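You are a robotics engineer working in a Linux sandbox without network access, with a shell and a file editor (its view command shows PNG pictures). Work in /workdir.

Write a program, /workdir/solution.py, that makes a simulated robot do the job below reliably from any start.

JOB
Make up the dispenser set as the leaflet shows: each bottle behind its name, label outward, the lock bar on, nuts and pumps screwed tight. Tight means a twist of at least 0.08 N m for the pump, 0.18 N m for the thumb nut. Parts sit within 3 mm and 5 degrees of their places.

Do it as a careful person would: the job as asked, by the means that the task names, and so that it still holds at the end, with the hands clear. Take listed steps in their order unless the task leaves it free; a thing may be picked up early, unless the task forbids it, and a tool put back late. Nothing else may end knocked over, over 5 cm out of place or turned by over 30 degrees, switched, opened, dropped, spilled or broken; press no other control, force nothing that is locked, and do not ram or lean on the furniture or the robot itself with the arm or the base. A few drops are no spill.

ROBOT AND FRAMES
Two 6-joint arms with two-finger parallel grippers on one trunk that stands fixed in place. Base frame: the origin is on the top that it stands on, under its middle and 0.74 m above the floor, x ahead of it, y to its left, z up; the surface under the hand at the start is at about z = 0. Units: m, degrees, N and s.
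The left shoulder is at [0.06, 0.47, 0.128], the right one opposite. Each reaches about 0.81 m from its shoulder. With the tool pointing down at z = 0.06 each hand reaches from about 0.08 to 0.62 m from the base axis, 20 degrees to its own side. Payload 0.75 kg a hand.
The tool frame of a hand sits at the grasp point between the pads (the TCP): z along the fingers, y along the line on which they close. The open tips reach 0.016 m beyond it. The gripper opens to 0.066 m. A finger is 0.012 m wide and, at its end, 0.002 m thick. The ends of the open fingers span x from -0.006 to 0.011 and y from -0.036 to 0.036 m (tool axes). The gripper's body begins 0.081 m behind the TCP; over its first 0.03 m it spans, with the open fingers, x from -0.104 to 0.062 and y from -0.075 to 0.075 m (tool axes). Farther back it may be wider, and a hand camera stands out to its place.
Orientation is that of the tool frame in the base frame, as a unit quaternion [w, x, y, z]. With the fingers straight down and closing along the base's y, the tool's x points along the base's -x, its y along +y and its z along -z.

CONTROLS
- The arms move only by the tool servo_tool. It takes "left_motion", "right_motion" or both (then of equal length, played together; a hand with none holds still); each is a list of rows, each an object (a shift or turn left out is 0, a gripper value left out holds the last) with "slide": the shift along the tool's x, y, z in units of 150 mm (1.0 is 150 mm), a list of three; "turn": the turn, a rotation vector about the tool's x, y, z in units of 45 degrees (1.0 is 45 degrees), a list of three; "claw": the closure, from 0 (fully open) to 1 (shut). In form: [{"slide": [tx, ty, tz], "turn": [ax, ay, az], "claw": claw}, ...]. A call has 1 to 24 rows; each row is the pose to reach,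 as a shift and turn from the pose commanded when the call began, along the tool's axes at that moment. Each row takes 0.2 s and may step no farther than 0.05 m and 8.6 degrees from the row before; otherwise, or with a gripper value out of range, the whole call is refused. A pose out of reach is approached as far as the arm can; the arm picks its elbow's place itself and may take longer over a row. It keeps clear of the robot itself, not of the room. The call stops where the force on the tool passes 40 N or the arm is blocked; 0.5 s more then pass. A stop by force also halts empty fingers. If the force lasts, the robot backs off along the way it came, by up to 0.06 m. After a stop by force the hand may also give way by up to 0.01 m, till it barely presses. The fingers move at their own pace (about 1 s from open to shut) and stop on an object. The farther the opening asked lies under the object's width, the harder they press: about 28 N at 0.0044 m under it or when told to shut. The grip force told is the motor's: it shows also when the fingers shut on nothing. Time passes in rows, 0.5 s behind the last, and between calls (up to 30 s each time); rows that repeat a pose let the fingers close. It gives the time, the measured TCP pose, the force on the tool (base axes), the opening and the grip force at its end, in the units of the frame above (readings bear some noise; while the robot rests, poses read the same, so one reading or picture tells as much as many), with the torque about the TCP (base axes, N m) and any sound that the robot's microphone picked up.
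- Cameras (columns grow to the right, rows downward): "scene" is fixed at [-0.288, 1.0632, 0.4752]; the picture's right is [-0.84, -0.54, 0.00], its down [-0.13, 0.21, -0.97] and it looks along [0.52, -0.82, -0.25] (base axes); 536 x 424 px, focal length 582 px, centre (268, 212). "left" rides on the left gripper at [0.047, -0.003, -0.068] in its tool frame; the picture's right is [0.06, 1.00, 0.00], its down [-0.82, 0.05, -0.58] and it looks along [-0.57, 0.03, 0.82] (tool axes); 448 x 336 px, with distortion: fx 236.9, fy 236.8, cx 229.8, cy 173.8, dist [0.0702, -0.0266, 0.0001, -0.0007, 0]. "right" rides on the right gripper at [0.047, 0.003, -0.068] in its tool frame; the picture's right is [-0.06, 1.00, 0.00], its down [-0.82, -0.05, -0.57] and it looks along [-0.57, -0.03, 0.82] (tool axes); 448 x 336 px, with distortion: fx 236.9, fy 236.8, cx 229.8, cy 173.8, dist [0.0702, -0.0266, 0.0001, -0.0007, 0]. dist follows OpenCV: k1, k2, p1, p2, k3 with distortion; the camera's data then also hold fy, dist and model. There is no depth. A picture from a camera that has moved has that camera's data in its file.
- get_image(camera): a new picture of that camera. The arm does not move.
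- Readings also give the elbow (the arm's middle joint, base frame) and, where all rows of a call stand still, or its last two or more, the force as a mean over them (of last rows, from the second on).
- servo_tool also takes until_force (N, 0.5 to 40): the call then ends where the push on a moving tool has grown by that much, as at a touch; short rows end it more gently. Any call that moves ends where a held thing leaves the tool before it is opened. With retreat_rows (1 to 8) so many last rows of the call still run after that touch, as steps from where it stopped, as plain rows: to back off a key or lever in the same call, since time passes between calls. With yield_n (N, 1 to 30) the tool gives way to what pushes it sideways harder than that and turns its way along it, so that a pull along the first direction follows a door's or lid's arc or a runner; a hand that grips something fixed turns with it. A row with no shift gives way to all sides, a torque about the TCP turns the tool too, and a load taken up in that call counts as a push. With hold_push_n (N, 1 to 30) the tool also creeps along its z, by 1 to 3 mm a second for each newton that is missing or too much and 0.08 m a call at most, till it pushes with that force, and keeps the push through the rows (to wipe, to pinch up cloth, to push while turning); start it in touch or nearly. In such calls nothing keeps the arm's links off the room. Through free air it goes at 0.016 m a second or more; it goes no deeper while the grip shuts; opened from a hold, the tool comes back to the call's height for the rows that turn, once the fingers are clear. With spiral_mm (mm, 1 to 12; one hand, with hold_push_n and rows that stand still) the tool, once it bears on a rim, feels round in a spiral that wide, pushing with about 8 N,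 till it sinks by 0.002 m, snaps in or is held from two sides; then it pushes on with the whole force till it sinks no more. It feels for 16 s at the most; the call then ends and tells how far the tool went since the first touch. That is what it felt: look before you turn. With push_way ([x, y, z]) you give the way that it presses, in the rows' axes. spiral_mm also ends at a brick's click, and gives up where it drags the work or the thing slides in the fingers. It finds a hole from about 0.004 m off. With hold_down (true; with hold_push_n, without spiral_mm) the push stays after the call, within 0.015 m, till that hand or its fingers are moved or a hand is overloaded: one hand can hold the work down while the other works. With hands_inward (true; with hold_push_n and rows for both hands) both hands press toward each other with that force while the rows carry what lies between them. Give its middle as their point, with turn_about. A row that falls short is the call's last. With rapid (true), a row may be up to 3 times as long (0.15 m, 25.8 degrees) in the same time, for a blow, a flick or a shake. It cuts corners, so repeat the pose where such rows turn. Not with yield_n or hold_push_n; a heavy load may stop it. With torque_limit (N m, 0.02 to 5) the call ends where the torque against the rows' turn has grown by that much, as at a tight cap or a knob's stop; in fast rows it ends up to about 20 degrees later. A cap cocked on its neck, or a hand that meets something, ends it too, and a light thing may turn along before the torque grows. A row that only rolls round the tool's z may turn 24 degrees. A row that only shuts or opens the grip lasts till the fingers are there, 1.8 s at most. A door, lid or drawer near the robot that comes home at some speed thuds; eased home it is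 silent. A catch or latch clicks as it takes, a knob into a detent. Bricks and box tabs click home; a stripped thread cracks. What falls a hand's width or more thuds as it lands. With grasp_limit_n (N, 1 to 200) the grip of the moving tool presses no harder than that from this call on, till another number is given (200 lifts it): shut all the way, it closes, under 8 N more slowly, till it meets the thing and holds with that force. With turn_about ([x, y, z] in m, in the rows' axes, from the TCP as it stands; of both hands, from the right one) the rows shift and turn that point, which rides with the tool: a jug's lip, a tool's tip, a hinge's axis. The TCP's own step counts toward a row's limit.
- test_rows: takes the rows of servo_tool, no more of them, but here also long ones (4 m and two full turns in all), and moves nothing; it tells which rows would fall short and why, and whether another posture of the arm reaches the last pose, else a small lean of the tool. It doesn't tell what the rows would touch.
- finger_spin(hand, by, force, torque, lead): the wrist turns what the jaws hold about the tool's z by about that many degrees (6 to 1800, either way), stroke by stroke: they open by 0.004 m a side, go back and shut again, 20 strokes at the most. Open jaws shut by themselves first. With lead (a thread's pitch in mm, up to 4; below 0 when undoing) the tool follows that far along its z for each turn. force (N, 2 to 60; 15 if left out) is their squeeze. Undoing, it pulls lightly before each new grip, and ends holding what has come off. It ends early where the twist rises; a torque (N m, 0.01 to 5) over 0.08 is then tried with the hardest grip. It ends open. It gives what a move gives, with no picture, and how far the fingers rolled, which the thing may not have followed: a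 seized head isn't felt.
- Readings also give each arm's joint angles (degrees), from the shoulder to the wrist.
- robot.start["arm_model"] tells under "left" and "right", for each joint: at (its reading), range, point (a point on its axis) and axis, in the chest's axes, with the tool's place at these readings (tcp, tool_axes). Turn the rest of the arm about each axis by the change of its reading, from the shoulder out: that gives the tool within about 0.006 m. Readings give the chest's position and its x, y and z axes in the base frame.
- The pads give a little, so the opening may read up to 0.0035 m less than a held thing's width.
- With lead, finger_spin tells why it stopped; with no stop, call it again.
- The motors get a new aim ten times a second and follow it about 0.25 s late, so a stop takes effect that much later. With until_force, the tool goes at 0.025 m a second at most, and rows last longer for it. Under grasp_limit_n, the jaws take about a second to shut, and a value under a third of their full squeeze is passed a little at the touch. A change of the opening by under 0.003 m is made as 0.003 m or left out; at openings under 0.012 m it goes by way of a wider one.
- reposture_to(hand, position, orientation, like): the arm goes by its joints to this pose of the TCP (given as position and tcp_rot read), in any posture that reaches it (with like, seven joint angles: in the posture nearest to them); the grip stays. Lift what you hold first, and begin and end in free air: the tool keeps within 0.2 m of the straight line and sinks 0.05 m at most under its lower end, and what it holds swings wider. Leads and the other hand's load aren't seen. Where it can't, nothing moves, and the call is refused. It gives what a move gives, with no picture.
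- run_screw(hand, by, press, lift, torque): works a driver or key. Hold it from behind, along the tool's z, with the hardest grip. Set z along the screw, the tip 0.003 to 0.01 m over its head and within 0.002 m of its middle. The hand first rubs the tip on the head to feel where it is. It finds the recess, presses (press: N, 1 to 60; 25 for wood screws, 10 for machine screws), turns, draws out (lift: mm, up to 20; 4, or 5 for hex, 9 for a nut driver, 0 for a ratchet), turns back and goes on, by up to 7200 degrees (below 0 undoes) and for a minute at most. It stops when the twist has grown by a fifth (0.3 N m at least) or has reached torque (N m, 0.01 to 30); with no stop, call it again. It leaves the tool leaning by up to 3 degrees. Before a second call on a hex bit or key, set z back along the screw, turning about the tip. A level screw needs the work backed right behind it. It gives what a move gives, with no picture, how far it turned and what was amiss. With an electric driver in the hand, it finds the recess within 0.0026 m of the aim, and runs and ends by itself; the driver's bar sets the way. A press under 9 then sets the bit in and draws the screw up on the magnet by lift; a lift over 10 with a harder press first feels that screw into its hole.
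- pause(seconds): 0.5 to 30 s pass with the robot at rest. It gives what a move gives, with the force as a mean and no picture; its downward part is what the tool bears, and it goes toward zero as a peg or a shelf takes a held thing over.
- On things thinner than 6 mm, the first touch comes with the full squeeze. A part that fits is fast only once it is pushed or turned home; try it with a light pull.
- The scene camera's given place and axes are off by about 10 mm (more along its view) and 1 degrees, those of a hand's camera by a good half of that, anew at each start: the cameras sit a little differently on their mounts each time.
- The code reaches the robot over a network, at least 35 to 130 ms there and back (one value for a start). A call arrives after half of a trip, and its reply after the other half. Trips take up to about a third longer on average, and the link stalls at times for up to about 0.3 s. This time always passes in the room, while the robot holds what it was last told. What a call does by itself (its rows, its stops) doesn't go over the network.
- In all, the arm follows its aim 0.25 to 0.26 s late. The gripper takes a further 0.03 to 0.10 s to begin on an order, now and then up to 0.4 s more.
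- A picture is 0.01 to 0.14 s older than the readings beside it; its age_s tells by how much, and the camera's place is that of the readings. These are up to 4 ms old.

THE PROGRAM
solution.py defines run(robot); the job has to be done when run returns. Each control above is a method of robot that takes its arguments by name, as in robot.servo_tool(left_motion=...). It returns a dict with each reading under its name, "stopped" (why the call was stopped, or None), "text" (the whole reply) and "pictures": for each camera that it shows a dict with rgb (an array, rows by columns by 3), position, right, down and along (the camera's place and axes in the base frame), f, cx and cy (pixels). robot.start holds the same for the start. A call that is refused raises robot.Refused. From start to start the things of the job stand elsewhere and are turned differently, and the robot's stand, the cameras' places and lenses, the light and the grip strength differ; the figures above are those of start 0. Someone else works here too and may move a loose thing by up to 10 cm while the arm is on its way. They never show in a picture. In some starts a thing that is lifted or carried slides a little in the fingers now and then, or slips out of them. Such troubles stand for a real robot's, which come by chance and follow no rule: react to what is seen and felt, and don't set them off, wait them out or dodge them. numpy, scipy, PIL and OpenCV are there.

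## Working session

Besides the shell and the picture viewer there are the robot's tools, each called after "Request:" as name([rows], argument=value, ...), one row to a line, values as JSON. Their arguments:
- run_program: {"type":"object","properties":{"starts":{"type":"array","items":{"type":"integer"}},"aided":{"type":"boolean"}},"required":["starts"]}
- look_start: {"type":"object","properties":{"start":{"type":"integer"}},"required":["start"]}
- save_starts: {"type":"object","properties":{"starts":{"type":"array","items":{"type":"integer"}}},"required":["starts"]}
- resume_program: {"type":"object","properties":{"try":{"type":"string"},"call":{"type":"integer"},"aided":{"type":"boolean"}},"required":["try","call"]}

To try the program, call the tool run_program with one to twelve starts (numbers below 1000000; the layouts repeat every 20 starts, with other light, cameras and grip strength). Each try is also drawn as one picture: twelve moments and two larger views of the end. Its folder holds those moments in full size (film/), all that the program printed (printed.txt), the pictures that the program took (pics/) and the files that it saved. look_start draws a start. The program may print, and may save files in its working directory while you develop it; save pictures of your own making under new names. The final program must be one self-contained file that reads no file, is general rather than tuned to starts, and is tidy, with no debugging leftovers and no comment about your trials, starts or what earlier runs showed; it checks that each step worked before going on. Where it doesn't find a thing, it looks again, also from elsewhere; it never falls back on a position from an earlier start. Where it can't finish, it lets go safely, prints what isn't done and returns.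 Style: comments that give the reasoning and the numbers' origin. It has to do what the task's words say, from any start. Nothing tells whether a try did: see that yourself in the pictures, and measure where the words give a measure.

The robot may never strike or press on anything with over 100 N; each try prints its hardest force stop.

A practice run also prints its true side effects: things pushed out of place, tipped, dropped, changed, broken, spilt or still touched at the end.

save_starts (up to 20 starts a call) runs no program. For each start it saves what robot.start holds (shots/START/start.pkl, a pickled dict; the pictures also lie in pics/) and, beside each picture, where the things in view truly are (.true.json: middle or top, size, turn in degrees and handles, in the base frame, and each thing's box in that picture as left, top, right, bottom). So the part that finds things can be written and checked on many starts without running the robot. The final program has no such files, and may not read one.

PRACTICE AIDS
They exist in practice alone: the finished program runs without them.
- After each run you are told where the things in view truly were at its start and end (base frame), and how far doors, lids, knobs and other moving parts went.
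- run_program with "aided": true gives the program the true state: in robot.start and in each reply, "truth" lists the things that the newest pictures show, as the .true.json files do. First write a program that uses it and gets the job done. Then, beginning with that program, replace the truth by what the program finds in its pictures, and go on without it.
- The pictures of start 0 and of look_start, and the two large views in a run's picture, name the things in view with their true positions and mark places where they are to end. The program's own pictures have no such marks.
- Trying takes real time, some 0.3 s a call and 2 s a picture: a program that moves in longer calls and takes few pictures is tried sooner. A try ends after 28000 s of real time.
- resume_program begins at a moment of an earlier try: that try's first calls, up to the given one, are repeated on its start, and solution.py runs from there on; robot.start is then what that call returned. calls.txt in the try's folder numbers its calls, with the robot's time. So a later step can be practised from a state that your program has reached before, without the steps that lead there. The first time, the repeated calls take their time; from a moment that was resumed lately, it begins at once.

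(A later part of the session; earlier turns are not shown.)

```bash
cd /workdir && cat dev/s50_arm.py
```

```text
# ---------------------------------------------------------------- arms

JOINTS = [0, 1, 3, 4, 5, 6]     # the third of the seven listed joints is fixed
GAPE = 66 * MM
DOWN = pose(turn=(0, np.pi, 0))
PADS = mm(2.5, 0, 0)            # the line midway between the fingertips, in the tool's frame
PINCH = mm(2.5, 0, 12)          # the point on it at which they bear
# The corners of the fingertips, and those of the gripper's body, rail and camera.
TIPS = mm(*itertools.product((-2.5, 7.5), (-1, 1), (16,)))
CORNERS = mm(*itertools.product((-110, 35), (-28, 28), (-88,)), *itertools.product((-16, 16), (-77, 77), (-79,)),
             (68, 0, -83), (63, 0, -72))
WRIST = (0, 0, -0.2)            # where the last three axes meet, in the tool's frame
# Upper arm and forearm span 0.604 m when straight; the arm still tracks well at 0.599.
STRETCH = 0.598
# A wall stands 0.08 m beyond the right shoulder, and elbow and wrist are 0.07 m wide.
ELBOW_LIMIT = -0.497
# A joint rests this far behind its aim, whichever way it came. The figures are 0.7 of
# the measured play, since too much allowance would make a correction overshoot.
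PLAY = np.array([0.1, 0.38, 0.38, 0.1, 0.1, 0.35]) * DEG
# How far each joint gives under a load, per N m.
GIVE = np.array([0, 1.0, 0.5, 1.5, 1.5, 0]) * DEG
# What joint zeros alone leave unexplained of the hand's true pose.
WANDER = spread_of((1.5, 1.5, 2.0), 0.3)


def hand_pose(position, heading, lean=0.0):
    """Fingers down, the camera looking toward heading, the tips leant that way."""
    return upright(*position, heading) @ pose(turn=(0, -lean, 0)) @ DOWN


def lean_of(T):
    """How far the fingers are from pointing straight down."""
    return np.pi - tilt_of(T)


def shifted(T, shift):
    return pose(shift) @ T


def raised(T, height):
    """The pose moved straight up to this height, if it is lower."""
    return shifted(T, UP * max(0, height - T[2, 3]))


def fingers(opening):
    """The outline of both fingers in the tool's frame, as the hand's camera sees it."""
    rows = []
    for s in (-1, 1):
        def at(x, y, z):
            return mm(x, 0, z) + (0, s * (opening / 2 + y * MM), 0)
        rows += [stroke(at(7.35, 0, 16), at(-2.35, 0, 16), (0, s, 0)),
                 stroke(at(7.35, 2, 16), at(13.7, 16.1, -16), (-1, 0, 0)),
                 stroke(at(-2.35, 0, 16), at(-15.2, 3.5, -20), (0, s, 0))]
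    return Group([Mark(np.vstack(rows), (0, 0, -1))])


def finger_hulls(opening):
    """Points whose hull takes in a finger, with 1 mm to spare, for each finger."""
    hull = mm((6.2, -0.8, 17), (6.2, 4, 17), (-4.6, -0.8, 17), (-4.6, 4, 17), (14.5, -0.8, -24),
              (14.5, 22, -24), (-19, 3, -24), (-19, 22, -24), (17, -0.8, -38), (17, 50, -30),
              (-35, 3, -60), (-35, 50, -60)) + (0, opening / 2, 0)
    return hull, hull * (1, -1, 1)


def hand_clearance(points, opening):
    """About how near these points (tool frame) come to the hand, whose outline was
    measured in pictures from the other hand's camera."""
    x, y, z = points[:, 0], np.abs(points[:, 1]), points[:, 2]
    back = np.clip(16 * MM - z, 0, 66 * MM)     # the fingers thicken behind their tips
    out = y - opening / 2
    finger = np.max([z - 16 * MM, 0.95 * (x - 7.5 * MM - 0.33 * back), 0.95 * (-2.5 * MM - 0.37 * back - x),
                     0.09 * back - out, 0.9 * (out - 2 * MM - 0.44 * back)], axis=0)
    rail = np.max([z + 79 * MM, np.abs(x) - 16 * MM, y - 77 * MM], axis=0)
    body = np.max([z + 88 * MM, x - 35 * MM, -110 * MM - x, y - 28 * MM], axis=0)
    camera = np.linalg.norm(points - mm(52, 0, -83), axis=1) - 16 * MM
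    return np.min([finger, rail, body, camera], initial=1.0)


class Joints(Frame):
    """The tool's frame as the joints place it; its errors are the joints' zeros."""

    def __init__(self, belief, model, chest):
        # Deviations as found by fitting the zeros to pictures of the stand.
        super().__init__(belief, spread=np.diag((np.array([2, 0.7, 0.7, 4, 2, 2.5]) * DEG) ** 2))
        self.zeros = np.zeros(6)
        self.model_angles = np.array(model["at"])[JOINTS] * DEG
        self.limits = np.array(model["range"])[JOINTS] * DEG
        self.limits[4, 0] = 12 * DEG    # with a straight wrist, small moves would spin the forearm
        self.points = np.array(model["point"])[JOINTS] + chest
        self.axes = [unit(model["axis"][j]) for j in JOINTS]
        turn = Rotation.from_matrix(np.array(model["tool_axes"]).T).as_rotvec()
        self.model_tool = pose(np.array(model["tcp"]) + chest, turn)
        self.shoulder = self.points[1]
        self.angles = self.model_angles

    @property
    def sense(self):
        """Whether the last joint counts with (1) or against (-1) a turn about the tool's z."""
        return np.sign(self.axes[5] @ self.model_tool[:3, 2])

    def forward(self, angles):
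        """The tool's pose, its motion (in its axes) with each joint, and the joints' places."""
        T, axes, points = np.eye(4), np.empty((6, 3)), np.empty((6, 3))
        for j, angle in enumerate(angles - self.model_angles):
            axes[j], points[j] = T[:3, :3] @ self.axes[j], carry(T, self.points[j])
            step = pose(turn=self.axes[j] * angle)
            step[:3, 3] = self.points[j] - step[:3, :3] @ self.points[j]
            T = T @ step
        T = T @ self.model_tool
        back = T[:3, :3].T
        return T, np.vstack([back @ np.cross(axes, T[:3, 3] - points).T, back @ axes.T]), points

    def rightmost(self, angles):
        """The least y of elbow and wrist."""
        return self.forward(angles)[2][2:5, 1].min()

    def guess(self, T):
        """Angles to solve from: elbow up, the waist facing the wrist, the roll about right."""
        def bearings(T):
            return np.array([heading_of(carry(T, WRIST) - self.shoulder), heading_of(T[:3, 0])])

        swing, turn = bearings(T) - bearings(self.model_tool)
        waist = self.model_angles[0] + self.axes[0][2] * swing
        roll = self.model_angles[5] + self.axes[5][2] * (turn - swing)
        return np.array([waist, 0.3, 1.2, 0, 1.6, roll])

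    def backward(self, T, angles):
        """The angles nearest to these that bring the tool to T, or None."""
        for _ in range(25):
            now, J, _ = self.forward(angles)
            error = six(inverse(now) @ T)
            if np.abs(error).max() < 1e-5:
                return angles
            step = np.linalg.solve(J.T @ J + 1e-6 * np.eye(6), J.T @ error)
            angles = angles + step / max(1, np.abs(step).max() / 0.5)
        return None

    def local(self):
        return self.forward(self.angles + self.zeros)[:2]

    def correct(self, change):
        self.zeros = self.zeros + change


class Arm:
    """One arm, moved to true poses: joint zeros, sag and play are allowed for."""

    def __init__(self, robot, side, belief):
        self.robot, self.side, start = robot, side, robot.start
        self.sign = 1 if side == "left" else -1
        self.joints = Joints(belief, start["arm_model"][side], np.array(start["chest position"]))
        self.hand = Frame(belief, self.joints, spread=WANDER)
        self.take(start)
        self.read_then = self.read()
        self.told_mount = inverse(self.read_then) @ View(start["pictures"][side]).told
        self.camera = Frame(belief, self.hand, self.told_mount, spread_of(4.5, 0.4))
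        self.fingers = Frame(belief, self.hand, spread=spread_of(0.5, 0.1))
        self.aim = self.joints.angles       # the angles last commanded
        self.adrift = False                 # whether those are only guessed
        self.sag = np.zeros(6)              # how far from its aim each joint rests, load aside
        self.held = None
        self.grasp = 0.0                    # the opening with which that was taken
        self.refuges = []                   # where to put it down if a step fails
        self.idle = [0.11, 0.11]            # N m that the last joint reads when it turns freely

    def take(self, reply):
        """Keep this arm's readings from a reply."""
        w, x, y, z = reply[self.side + "_tcp_rot"]
        T = pose(reply[self.side + "_position"], Rotation.from_quat([x, y, z, w]).as_rotvec())
        self.joints.angles = np.array(reply[self.side + "_joint angles"])[JOINTS] * DEG
        self.refine(T)
        self.opening = reply[self.side + "_opening"]
        self.squeeze = reply[self.side + "_finger_force"]

    def refine(self, T):
        """A read pose is finer than the joint readings, which come in 0.1 degrees."""
        angles = self.joints.backward(T, self.joints.angles)
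        if angles is not None:
            self.joints.angles = angles

    def read(self):
        return self.joints.forward(self.joints.angles)[0]

    @property
    def pose(self):
        return self.hand.pose

    @property
    def parked(self):
        """Whether the hand is far enough to its own side to leave the stand to the other."""
        return self.sign * self.pose[1, 3] > 0.28

    def overreach(self, T):
        """How far the wrist would be beyond the arm's stretch."""
        return length(carry(T, WRIST) - self.joints.shoulder) - STRETCH

    def solve(self, T):
        """The readings at which the hand truly is at T, or None if it cannot get there."""
        if self.overreach(T) > 0:
            return None
        T = T @ inverse(self.hand.at)
        angles = self.joints.backward(T, self.joints.guess(T))
        if angles is None:
            return None
        angles = wrap(angles - self.joints.zeros)
        low, high = self.joints.limits.T
        if (angles < low + 3 * DEG).any() or (angles > high - 3 * DEG).any():
            return None
        return angles if self.joints.rightmost(angles) > ELBOW_LIMIT else None

    def eased(self, T, pivot=(0, 0, 0)):
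        """T, leant about a point (tool axes) just enough to bring it within reach."""
        pivot = carry(T, pivot)
        axis = unit(np.cross(pivot - self.joints.shoulder, UP))
        for lean in np.arange(0, 31, 0.5) * DEG:
            leant = pose(pivot, axis * lean) @ pose(-pivot) @ T
            if self.overreach(leant) <= 0:
                return leant
        return T

    def outwards(self, T):
        """T and poses ever farther from the shoulder, for which the elbow folds back less."""
        out = unit((T[:3, 3] - self.joints.shoulder) * (1, 1, 0))
        return (shifted(T, way * out) for way in np.arange(0, 0.1, 0.004))

    def aloft(self, T, height, pivot=(0, 0, 0)):
        """A pose in reach that is at least so high, and as nearly over T as can be."""
        T = self.eased(raised(T, height), pivot)
        return next((P for P in self.outwards(T) if self.solve(P) is not None), T)

    def skirting(self, T, angles, limit):
        """A pose on the way (near these angles), moved out till the elbow keeps to a limit."""
        for P in self.outwards(T):
            angles = self.joints.backward(P, angles)
            if angles is None or self.joints.rightmost(angles) > limit - 1 * MM:
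                return P
        return T

    def hanging(self, angles):
        """How far the aim has to lie beyond these angles for the joints to rest at them."""
        T, J, _ = self.joints.forward(angles)
        return self.sag + GIVE * (self.held.kind.weight if self.held else 0) * (T[2, :3] @ J[:3])

    def call(self, control, **options):
        """Run a control and keep its readings. Rows count from the commanded pose, and
        after a stop or a row that fell short that is no longer known."""
        try:
            reply = getattr(self.robot, control)(**options)
        except self.robot.Refused as refusal:
            self.aim, self.adrift = self.joints.angles + self.hanging(self.joints.angles), True
            raise Trouble(f"the robot refused a move: {refusal}")
        self.take(reply)
        reply["halted"] = reply["stopped"] or next((key for key in reply if "out of reach" in key), None)
        if reply["halted"] or control == "finger_spin" or "hold_push_n" in options:
            self.aim, self.adrift = self.joints.angles + self.hanging(self.joints.angles), True
        return reply

    def relax(self):
        """Take the strain off the arm by aiming, in absolute terms, at where it is."""
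        before, aim = self.aim, self.joints.angles + self.hanging(self.joints.angles)
        T = self.joints.forward(aim)[0]
        x, y, z, w = Rotation.from_matrix(T[:3, :3]).as_quat().tolist()
        try:
            if not self.call("reposture_to", hand=self.side, position=T[:3, 3].tolist(), orientation=[w, x, y, z],
                             like=np.insert(aim / DEG, 2, 0).tolist())["halted"]:
                self.aim, self.adrift = aim, False
        except Trouble:
            a = self.joints.forward(before)[0]
            self.aim = before
            self.play_rows([a @ unsix(s * six(inverse(a) @ T)) for s in (0.25, 0.5, 0.75, 1)], aim)

    def play_rows(self, poses, aim, opening=None, **options):
        """Command these read poses, the last of which has the angles aim."""
        start = self.joints.forward(self.aim)[0]
        for first in range(0, len(poses), 24):
            rows, turn = [], np.zeros(3)
            for T in poses[first:first + 24]:
                step = six(inverse(start) @ T)
                # Past half a turn the rotation vector has to go on, not flip.
                if step[3:] @ turn < 0 and length(turn) > 2:
                    step[3:] *= 1 - 2 * np.pi / length(step[3:])
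                turn = step[3:]
                rows.append({"slide": (step[:3] / 0.15).tolist(), "turn": (turn / (45 * DEG)).tolist()})
                if opening is not None:
                    rows[-1]["claw"] = float(np.clip(1 - opening / GAPE, 0, 1))
            self.aim, start = aim, T
            reply = self.call("servo_tool", **{self.side + "_motion": rows}, **options)
            if reply["halted"]:
                break
        return reply

    def leg(self, start, end, pace):
        """Read poses from one set of angles to another, in a straight line if the wall allows."""
        # Turning as the joints would takes the wrist the way round that it can go.
        blend = [self.joints.forward(start + s * (end - start))[0] for s in np.linspace(0, 1, 7)]
        turn = 6 * max(length(six(inverse(a) @ b)[3:]) for a, b in zip(blend, blend[1:]))
        way = blend[-1][:3, 3] - blend[0][:3, 3]
        limit = min(ELBOW_LIMIT, self.joints.rightmost(start), self.joints.rightmost(end))
        fewest = int(max(length(way) / pace, turn / (8 * DEG))) + 1
        for count in range(fewest, 4 * fewest + 1, fewest):
            poses = blend[:1]
            for s in np.arange(1, count + 1) / count:
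                angles = start + s * (end - start)
                T = self.joints.forward(angles)[0]
                T[:3, 3] = blend[0][:3, 3] + s * way
                poses.append(self.skirting(T, angles, limit))
            if all(length((b - a)[:3, 3]) < 0.045 for a, b in zip(poses, poses[1:])):
                break
        return poses[1:]

    def go(self, *targets, opening=None, pace=None):
        """Move in straight lines through these true poses."""
        pace = pace or (0.022 if self.held else 0.035)      # m a row, of 0.05 allowed
        if self.adrift:
            self.relax()
        # What has been learnt of the sag holds only nearby.
        self.sag *= np.exp(-length(targets[-1][:3, 3] - self.pose[:3, 3]) / 0.5)
        poses, aim, before = [], self.aim, self.joints.angles
        for T in targets:
            angles = self.solve(T)
            if angles is None:
                note("unreachable", T=T)  #DEV
                raise Trouble(f"the {self.side} hand cannot reach {T[:3, 3].round(3)}")
            new_aim = angles + self.hanging(angles) + PLAY * np.clip((angles - before) / (0.1 * DEG), -1, 1)
            poses += self.leg(aim, new_aim, pace)
            aim, before = new_aim, angles
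        was = self.joints.angles  #DEV
        reply = self.play_rows(poses + poses[-1:], aim, opening)    # a still row to come to rest
        note("go", side=self.side, T=targets[-1], at=self.pose, stopped=reply["halted"], arm=self, before=was)  #DEV
        if reply["halted"]:
            raise Trouble(f"the {self.side} arm was stopped: {reply['halted'][:80]}")

    def settle(self, T, within=1.5 * MM, points=((0, 0, 0),), tries=6, height=2.5 * MM):
        """Correct in free air till these points (tool axes) are within so much of where T
        puts them, sideways and in height. The joints stick and slip by 0.2 degrees,
        so this takes a few goes; it tells whether it got there."""
        for attempt in range(tries + 1):
            off = carry(self.pose, points) - carry(T, points)
            if np.linalg.norm(off[:, :2], axis=1).max() < within and abs(off[:, 2].mean()) < height:
                return True
            if attempt == tries:
                return False
            self.go(T)
            if self.pose[2, 3] > T[2, 3] + 0.01:    # in free air the hand never rests so high
                raise Trouble(f"something is in the way of the {self.side} hand")
            self.sag += 0.6 * np.clip(self.solve(T) - self.joints.angles, -DEG, DEG)

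    def stir(self, radii, sink, twist=0.0):
        """Circle three times about the commanded pose, the radius going from one value to
        the other, while sinking by so much; twist is a rocking about the upright."""
        start, s = self.joints.forward(self.aim)[0], np.arange(1, 23) / 22
        radius = np.interp(s, (0, 0.1, 0.95, 1), (0, *radii, 0))
        ways = np.c_[radius * np.cos(6 * np.pi * s), radius * np.sin(6 * np.pi * s), -sink * s]
        poses = [shifted(start @ pose(turn=(0, 0, twist * np.sin(10 * np.pi * t))), way) for t, way in zip(s, ways)]
        reply = self.play_rows(poses + poses[-1:], self.joints.backward(poses[-1], self.aim))
        if reply["halted"]:
            raise Trouble(f"the {self.side} arm was stopped: {reply['halted'][:80]}")

    @property
    def rolled(self):
        """The last joint's angle, counted the way that a screw is done up."""
        return self.joints.sense * self.joints.angles[5]

    def roll(self, angle, pace=23 * DEG, press=0.0, **options):
        """Turn the last joint by so much, at pace a row as far as 22 rows allow, the hand
        first aiming deeper by press."""
        if self.adrift:
            self.relax()
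        count = min(int(abs(angle) / pace) + 1, 22)
        rows = [{"slide": [0, 0, press / 0.15], "turn": [0, 0, float(angle * min(k / count, 1) / (45 * DEG))]}
                for k in range(0 if press else 1, count + 2)]
        self.aim = self.joints.backward(self.joints.forward(self.aim)[0] @ pose((0, 0, press)), self.aim)
        self.aim[5] += self.joints.sense * angle
        return self.call("servo_tool", **{self.side + "_motion": rows}, **options)

    def roll_range(self):
        """Between which angles the hand can roll where it is; the mast may be in the way."""
        ends = []
        for end in (-160 * DEG, 160 * DEG):
            turns = np.linspace(0, end - self.rolled, 25)
            rows = [{"turn": [0, 0, float(turn / (45 * DEG))]} for turn in turns[1:]]
            short = re.search(r"rows? (\d+)", self.robot.test_rows(**{self.side + "_motion": rows})["text"])
            ends.append(self.rolled + turns[max(int(short[1]) - 3, 0) if short else -1])
        return ends

    def set_fingers(self, opening):
        """Open or shut the fingers, and wait for them."""
        self.play_rows([self.joints.forward(self.aim)[0]], self.aim, opening)

    def view(self, picture=None):
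        """A picture from the hand's camera, the fingers masked."""
        view = View(picture or self.robot.get_image(camera=self.side)["pictures"][self.side])
        self.refine(view.told @ inverse(self.told_mount))
        # The wander is alike in poses within about 0.2 m and 140 degrees of each other.
        moved = six(inverse(self.read_then) @ self.read())
        apart = length(moved[:3]) ** 2 / 0.2 ** 2 + length(moved[3:]) ** 2 / 2.5 ** 2
        self.hand.fade(np.exp(-apart / 2 - 0.005), WANDER)
        self.read_then = self.read()
        view.arm, view.pose = self, self.camera.pose
        view.whole = view.free.copy()
        for hull in finger_hulls(self.opening):
            view.cover(carry(inverse(self.camera.at), hull))
        note("view", view=view)  #DEV
        return view
```

```bash
cd /workdir && cat dev/s90_nuts.py
```

```text
# ---------------------------------------------------------------- nuts and pumps

class Thread:
    """How a part screws on (mm). It rests at rim over its place when it misses the
    thread's end, and at start when it has dropped onto the thread."""

    def __init__(self, lead, start, rim, tight):
        self.lead, self.start, self.rim = mm(lead, start, rim)
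        self.tight = tight                          # N m, as the task asks
        self.turn = 2 * np.pi * start / lead        # from start to tight


THREADS = {NUT: Thread(lead=1, start=6, rim=12, tight=0.18),
           PUMP: Thread(lead=4, start=8, rim=NECK_RIM / MM, tight=0.08)}
PUMP_SEAT = 120.5 * MM
PUMP_TOP = 39.5 * MM
# Grips on the roll's axis. A nut carried by its upper 8 mm stays upright when it is
# pushed from below; turning is done with the tips 5 mm over the part's foot.
CARRY_GRIP = mm(0, 0, 26)
TURN_GRIP = mm(0, 0, 21)
TWIST_NOISE = 0.06      # N m; three times the scatter of the torque readings
SLIDING = 0.145         # N m; about what the pads pass on while they slide


class ScrewWork(BarWork):
    def hang_on(self, arm):
        """Drop the held part onto its thread, and let go. There is under 1 mm of play, less
        than the arm can aim, so the part is set on the rim and feels its way round."""
        thing, thread = arm.held, THREADS[arm.held.kind]
        for _ in range(4):
            arm.go(self.hand_for(arm, thing.goal, thread.rim + 20 * MM), pace=0.005)
            arm.settle(self.hand_for(arm, thing.goal, thread.rim + 20 * MM), 3 * MM, height=4 * MM)
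            self.measure(arm)
            arm.settle(self.hand_for(arm, thing.goal, thread.rim + 8 * MM), 1 * MM, [thing.at[:3, 3]], 5)
            arm.go(self.hand_for(arm, thing.goal, thread.rim), pace=0.002)
            if length(self.measure(arm)[0, :2]) < 3.5 * MM:
                # A harder push than 2 N would tip the part between the fingertips.
                arm.call("servo_tool", **{arm.side + "_motion": [{}] * 4}, hold_push_n=2, spiral_mm=3)
                self.measure(arm)       # a part that has tipped takes two looks to follow
                off = self.measure(arm)[0]
                if off[2] < (thread.start + thread.rim) / 2 and length(off[:2]) < 4.5 * MM and tilt_of(thing.pose) < 12 * DEG:
                    arm.relax()
                    arm.set_fingers(thing.kind.opening)
                    arm.held, thing.turned = None, 0.0
                    return self.on_thread(thing, yaw_of(thing.pose))
            arm.relax()
            arm.go(shifted(arm.pose, 0.025 * UP), pace=0.003)
            self.measure(arm)
            if tilt_of(DOWN @ thing.at) > 6 * DEG:
                break
        raise Trouble(f"the {thing.name} does not go onto its thread")

    def on_thread(self, thing, yaw):
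        """Note the part as upright, with this yaw, and as high as its turns put it."""
        thread = THREADS[thing.kind]
        height = (self.stand.pose @ thing.goal)[2, 3] + thread.start * max(0, 1 - thing.turned / thread.turn)
        at = inverse(self.stand.pose) @ upright(*thing.pose[:2, 3], height, yaw)
        thing.put(self.stand, at, spread_of(1, (0.5, 0.5, 3)))

    def rise_over(self, arm, pump):
        """Lift the open fingers clear of the nozzle, which they would turn back with them."""
        T = arm.eased(raised(arm.pose, pump.pose[2, 3] + PUMP_TOP + 0.03))     # the tips 0.014 m over it
        arm.go(T, pace=0.012)
        arm.settle(T, 8 * MM, height=5 * MM)

    def turn_back(self, arm, thing, low):
        """Turn the open hand back about the part, as far as the angle low allows."""
        if thing.kind is NUT:
            return arm.roll(low - arm.rolled)
        # The nozzle has to lie between the fingers, one way or the other.
        heading = heading_of(-arm.pose[:3, 0])
        turn = low + (arm.rolled + heading - heading_of(thing.pose[:3, 1]) - low) % np.pi - arm.rolled
        self.rise_over(arm, thing)
        arm.roll(turn)
        arm.go(hand_pose(thing.pose[:3, 3] + TURN_GRIP + 5 * MM * UP, heading - turn), pace=0.008)

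    def centre_on(self, arm, thing, point=(0, 0, 0)):
        """Centre this point of the hand on the part by eye, and shut the fingers."""
        thing.loosen(spread_of((2, 2, 1), 0))   # what counts here is its place from the hand
        self.track(arm.view(), thing, 0.4)
        T = hand_pose(thing.pose[:3, 3] + TURN_GRIP, heading_of(-arm.pose[:3, 0])) @ pose(-np.array(point))
        arm.settle(T, 1.2 * MM, tries=5, height=2 * MM)
        self.grasp(arm, thing)

    def turn_on(self, arm, thing, angle, pace, **options):
        """Turn the gripped part. The hand goes down with the thread, or it would draw a bottle up.
        Tells the twist beyond the joint's friction at the end, and whether the turn was stopped."""
        before = arm.rolled
        reply = arm.roll(angle, pace, THREADS[thing.kind].lead * angle / (2 * np.pi), **options)
        thing.turned += arm.rolled - before
        self.on_thread(thing, yaw_of(thing.pose) - (arm.rolled - before))
        note("stroke", by=(arm.rolled - before) / DEG, total=thing.turned / DEG, torque=reply[arm.side + "_wrist_torque"][2], opening=arm.opening)  #DEV
        return reply[arm.side + "_wrist_torque"][2] - np.median(arm.idle), reply["stopped"]

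    def stroke(self, arm, thing, high):
        """Turn up to the angle high, and tell whether the twist rose on the way. A stop comes
        a row or two late, so the last 60 degrees go slowly."""
        thread = THREADS[thing.kind]
        while high - arm.rolled > 15 * DEG:
            fast = thread.turn - 60 * DEG - thing.turned
            angle, pace = (fast, 12 * DEG) if fast > 15 * DEG else (65 * DEG, 3 * DEG)
            twist, stopped = self.turn_on(arm, thing, min(angle, high - arm.rolled), pace, torque_limit=0.07)
            if stopped or twist > TWIST_NOISE:
                return True
            arm.idle.append(twist + np.median(arm.idle))
        return False

    def tighten(self, arm, thing):
        """Turn on in steps of 3 degrees, and tell the highest twist. It goes on to twice what
        is asked, or till the pads have slid for 9 degrees: sliding, they roll off the part."""
        tight, twists = THREADS[thing.kind].tight, [0.0]
        self.centre_on(arm, thing, PADS)
        while len(twists) < 12 and max(twists) < 2 * tight and sum(np.array(twists) > SLIDING) < 4:
            twists.append(self.turn_on(arm, thing, 3 * DEG, 3 * DEG)[0])
        note("tighten", twists=np.array(twists), friction=float(np.median(arm.idle)))  #DEV
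        arm.set_fingers(thing.kind.opening)
        return max(twists)

    def screw(self, arm, thing):
        """Run the part down its thread stroke by stroke, and tighten it."""
        thread, peaks = THREADS[thing.kind], []
        low, high = arm.roll_range()
        high -= 35 * DEG        # kept in hand for tightening
        note("range", low=low / DEG, high=high / DEG)  #DEV
        for _ in range(40):
            if thing.turned > 1.5 * thread.turn or len(peaks) == 6:
                break
            self.turn_back(arm, thing, low)
            self.centre_on(arm, thing)
            risen = self.stroke(arm, thing, high)
            self.stand.loosen(NUDGE)
            if risen and thing.turned < 0.75 * thread.turn:     # too soon: it may have jammed askew
                self.turn_on(arm, thing, max(low - arm.rolled, -thing.turned - 45 * DEG), 12 * DEG)
                thing.turned, risen = max(0, thing.turned), False
                peaks.append(0)
            arm.set_fingers(thing.kind.opening)
            if risen:
                peaks.append(self.tighten(arm, thing))
                # A twist that is only just enough has to be read in three grips.
                if peaks[-1] > thread.tight + TWIST_NOISE or sum(np.array(peaks) > thread.tight) == 3:
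                    note("screwed", total=thing.turned / DEG)  #DEV
                    thing.goal = upright(*thing.goal[:3, 3], yaw_of(thing.at))
                    self.join(thing)
                    return self.withdraw(arm)
        if not 0 < thing.turned <= 1.5 * thread.turn:       # it is not on its thread
            thing.turned = None
        raise Trouble(f"the {thing.name} does not get tight")

    def return_to(self, arm, thing):
        """Come back with the open hand to a part that is already on its thread."""
        heading = self.outward(arm, thing.middle)
        if thing.kind is PUMP:
            heading += wrap(heading_of(thing.pose[:3, 1]) - heading, np.pi)
        T = hand_pose(thing.pose[:3, 3] + TURN_GRIP, heading)
        self.travel(arm, arm.eased(raised(T, self.ceiling(arm))), thing.kind.opening)
        view = arm.view()
        if not self.track_stand(view, GLIMPSE) or not self.track(view, thing, 0.4):
            if thing.turned < np.pi:        # so far it could still come off
                thing.turned = None
            raise Trouble(f"the {thing.name} is no longer where it was seen")
        arm.go(hand_pose(thing.pose[:3, 3] + TURN_GRIP + 5 * MM * UP, heading), pace=0.008)

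    def set_nut(self, nut, end):
        arm = self.left
        if nut.turned is None:
            nut.goal = pose((end, 0, BAR_SEAT + BAR_THICKNESS))
            self.locate(arm, nut, self.nuts)
            outward = self.outward(arm, nut.middle) - yaw_of(nut.pose)
            self.take(nut, [arm], [hand_pose(CARRY_GRIP, outward + turn) for turn in sorted(wrap(HEADINGS), key=abs)])
            # It is put on with the camera looking across the stand, which then shows on both sides.
            across = wrap(yaw_of(self.stand.pose), np.pi) - 90 * DEG - yaw_of(self.stand.pose)
            nut.goal = upright(*nut.goal[:3, 3], across - heading_of(-nut.at[0, :3]))
            self.travel(arm, self.hand_for(arm, nut.goal, 0.04))
            self.measure(arm)
            self.hang_on(arm)
        else:
            self.return_to(arm, nut)
        self.screw(arm, nut)

    def find_nozzle(self, view, pump):
        """Turn the pump's frame to where the picture shows all three edges of its nozzle."""
        def clearness(at):
            edges = [view.visible_edges(edge, at, 1.5)[1:] for edge in NOZZLE]
            return np.prod([view.steps(*edge, 2)[1].max(1).mean() if len(edge[0]) > 2 else 0 for edge in edges])

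        turns = np.arange(0, 360, 4) * DEG
        scores = np.array([clearness(pump.seen_from(view.arm.camera) @ upright(0, 0, 0, turn)) for turn in turns])
        best = turns[scores.argmax()]
        rival = scores[np.abs(wrap(turns - best)) > 20 * DEG].max()
        note("nozzle", turn=best / DEG, best=float(scores.max()), other=float(rival))  #DEV
        pump.turn(best)
        pump.loosen(spread_of(0, (0, 0, 4)))
        return scores.max() > max(0.6, 1.15 * rival)

    def aim_nozzle(self, pump):
        """Look straight down on a standing pump, which shows where its nozzle points."""
        for heading in (0, 90, -60):
            view = self.peer(carry(pump.pose, mm(0, 0, 30)), heading * DEG, 0.14, -10 * DEG)
            pump.loosen(spread_of((3, 3, 4), (0.5, 0.5, 3)))
            if view is None:
                continue
            seen = self.track(view, pump, 0.4) if pump.turned is None else self.track_stand(view)
            if seen and self.find_nozzle(view, pump):
                self.track(view, pump)
                return
        raise Trouble("it cannot be seen where a pump's nozzle points")

    def feed_tube(self, arm, goal):
        """Lower the held pump's tube through the neck, whose bore leaves it 5 mm of play."""
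        pump = arm.held

        def at(height):     # of the collar over the neck
            return self.hand_for(arm, goal, NECK_RIM + height, (0, 0, -min(height, TUBE)))

        self.travel(arm, at(TUBE + 0.02))
        if tilt_of(DOWN @ pump.at) > 10 * DEG:      # the collar may then hide the tube from this hand
            self.watch(arm)
        for _ in range(4):
            self.measure(arm)
            arm.settle(at(TUBE + 0.011), 1.5 * MM, [carry(pump.at, (0, 0, -TUBE))])
            self.measure(arm)
            off = carry(pump.seen_from(self.stand), (0, 0, -TUBE)) - goal[:3, 3]
            if length(off[:2]) < 2.5 * MM:
                return arm.go(at(TUBE), at(0.06), at(0.04), pace=0.005)
        raise Trouble("the pump's tube cannot be brought over the neck")

    def set_down(self, arm, at):
        """A pump cannot stand on the top, but it can be left in its bottle's neck."""
        pump = arm.held
        if pump.kind is not PUMP or length(at[:3, 3] - carry(self.stand.pose, pump.goal[:3, 3])) > 0.05:
            return super().set_down(arm, at)
        goal = upright(*pump.goal[:3, 3], yaw_of(at) - yaw_of(self.stand.pose))
        self.feed_tube(arm, goal)
        self.measure(arm)
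        arm.go(self.hand_for(arm, goal, NECK_RIM), pace=0.004)
        if (np.abs(self.measure(arm)[0]) > mm(8, 8, 22)).any():
            raise Trouble("the pump's tube has missed the neck")
        self.open_hand(arm, None, PUMP.opening)

    def set_pump(self, pump, bottle):
        arm = self.right
        if pump.turned is None:
            # It gets tight after two whole turns, so put on facing front it ends as in the leaflet.
            pump.goal = pose((bottle.goal[0, 3], 0, PUMP_SEAT))
            self.locate(arm, pump, [self.rack, *self.pumps])
            if tilt_of(pump.pose) < 20 * DEG:
                self.aim_nozzle(pump)
            in_neck = (np.abs(self.astray(pump)[0]) < mm(10, 10, 25)).all()
            grips = [hand_pose(TURN_GRIP, h * DEG) for h in (90, -90)]
            grips.sort(key=lambda grip: (self.stand.pose @ pump.goal @ grip)[1, 0])
            self.take(pump, [arm], grips, 0.02 if in_neck else TUBE + 0.01, [self.stand.pose @ pump.goal])
            if not in_neck:
                self.feed_tube(arm, pump.goal)
            self.hang_on(arm)
        else:
            self.aim_nozzle(pump)
            self.return_to(arm, pump)
        self.screw(arm, pump)
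```

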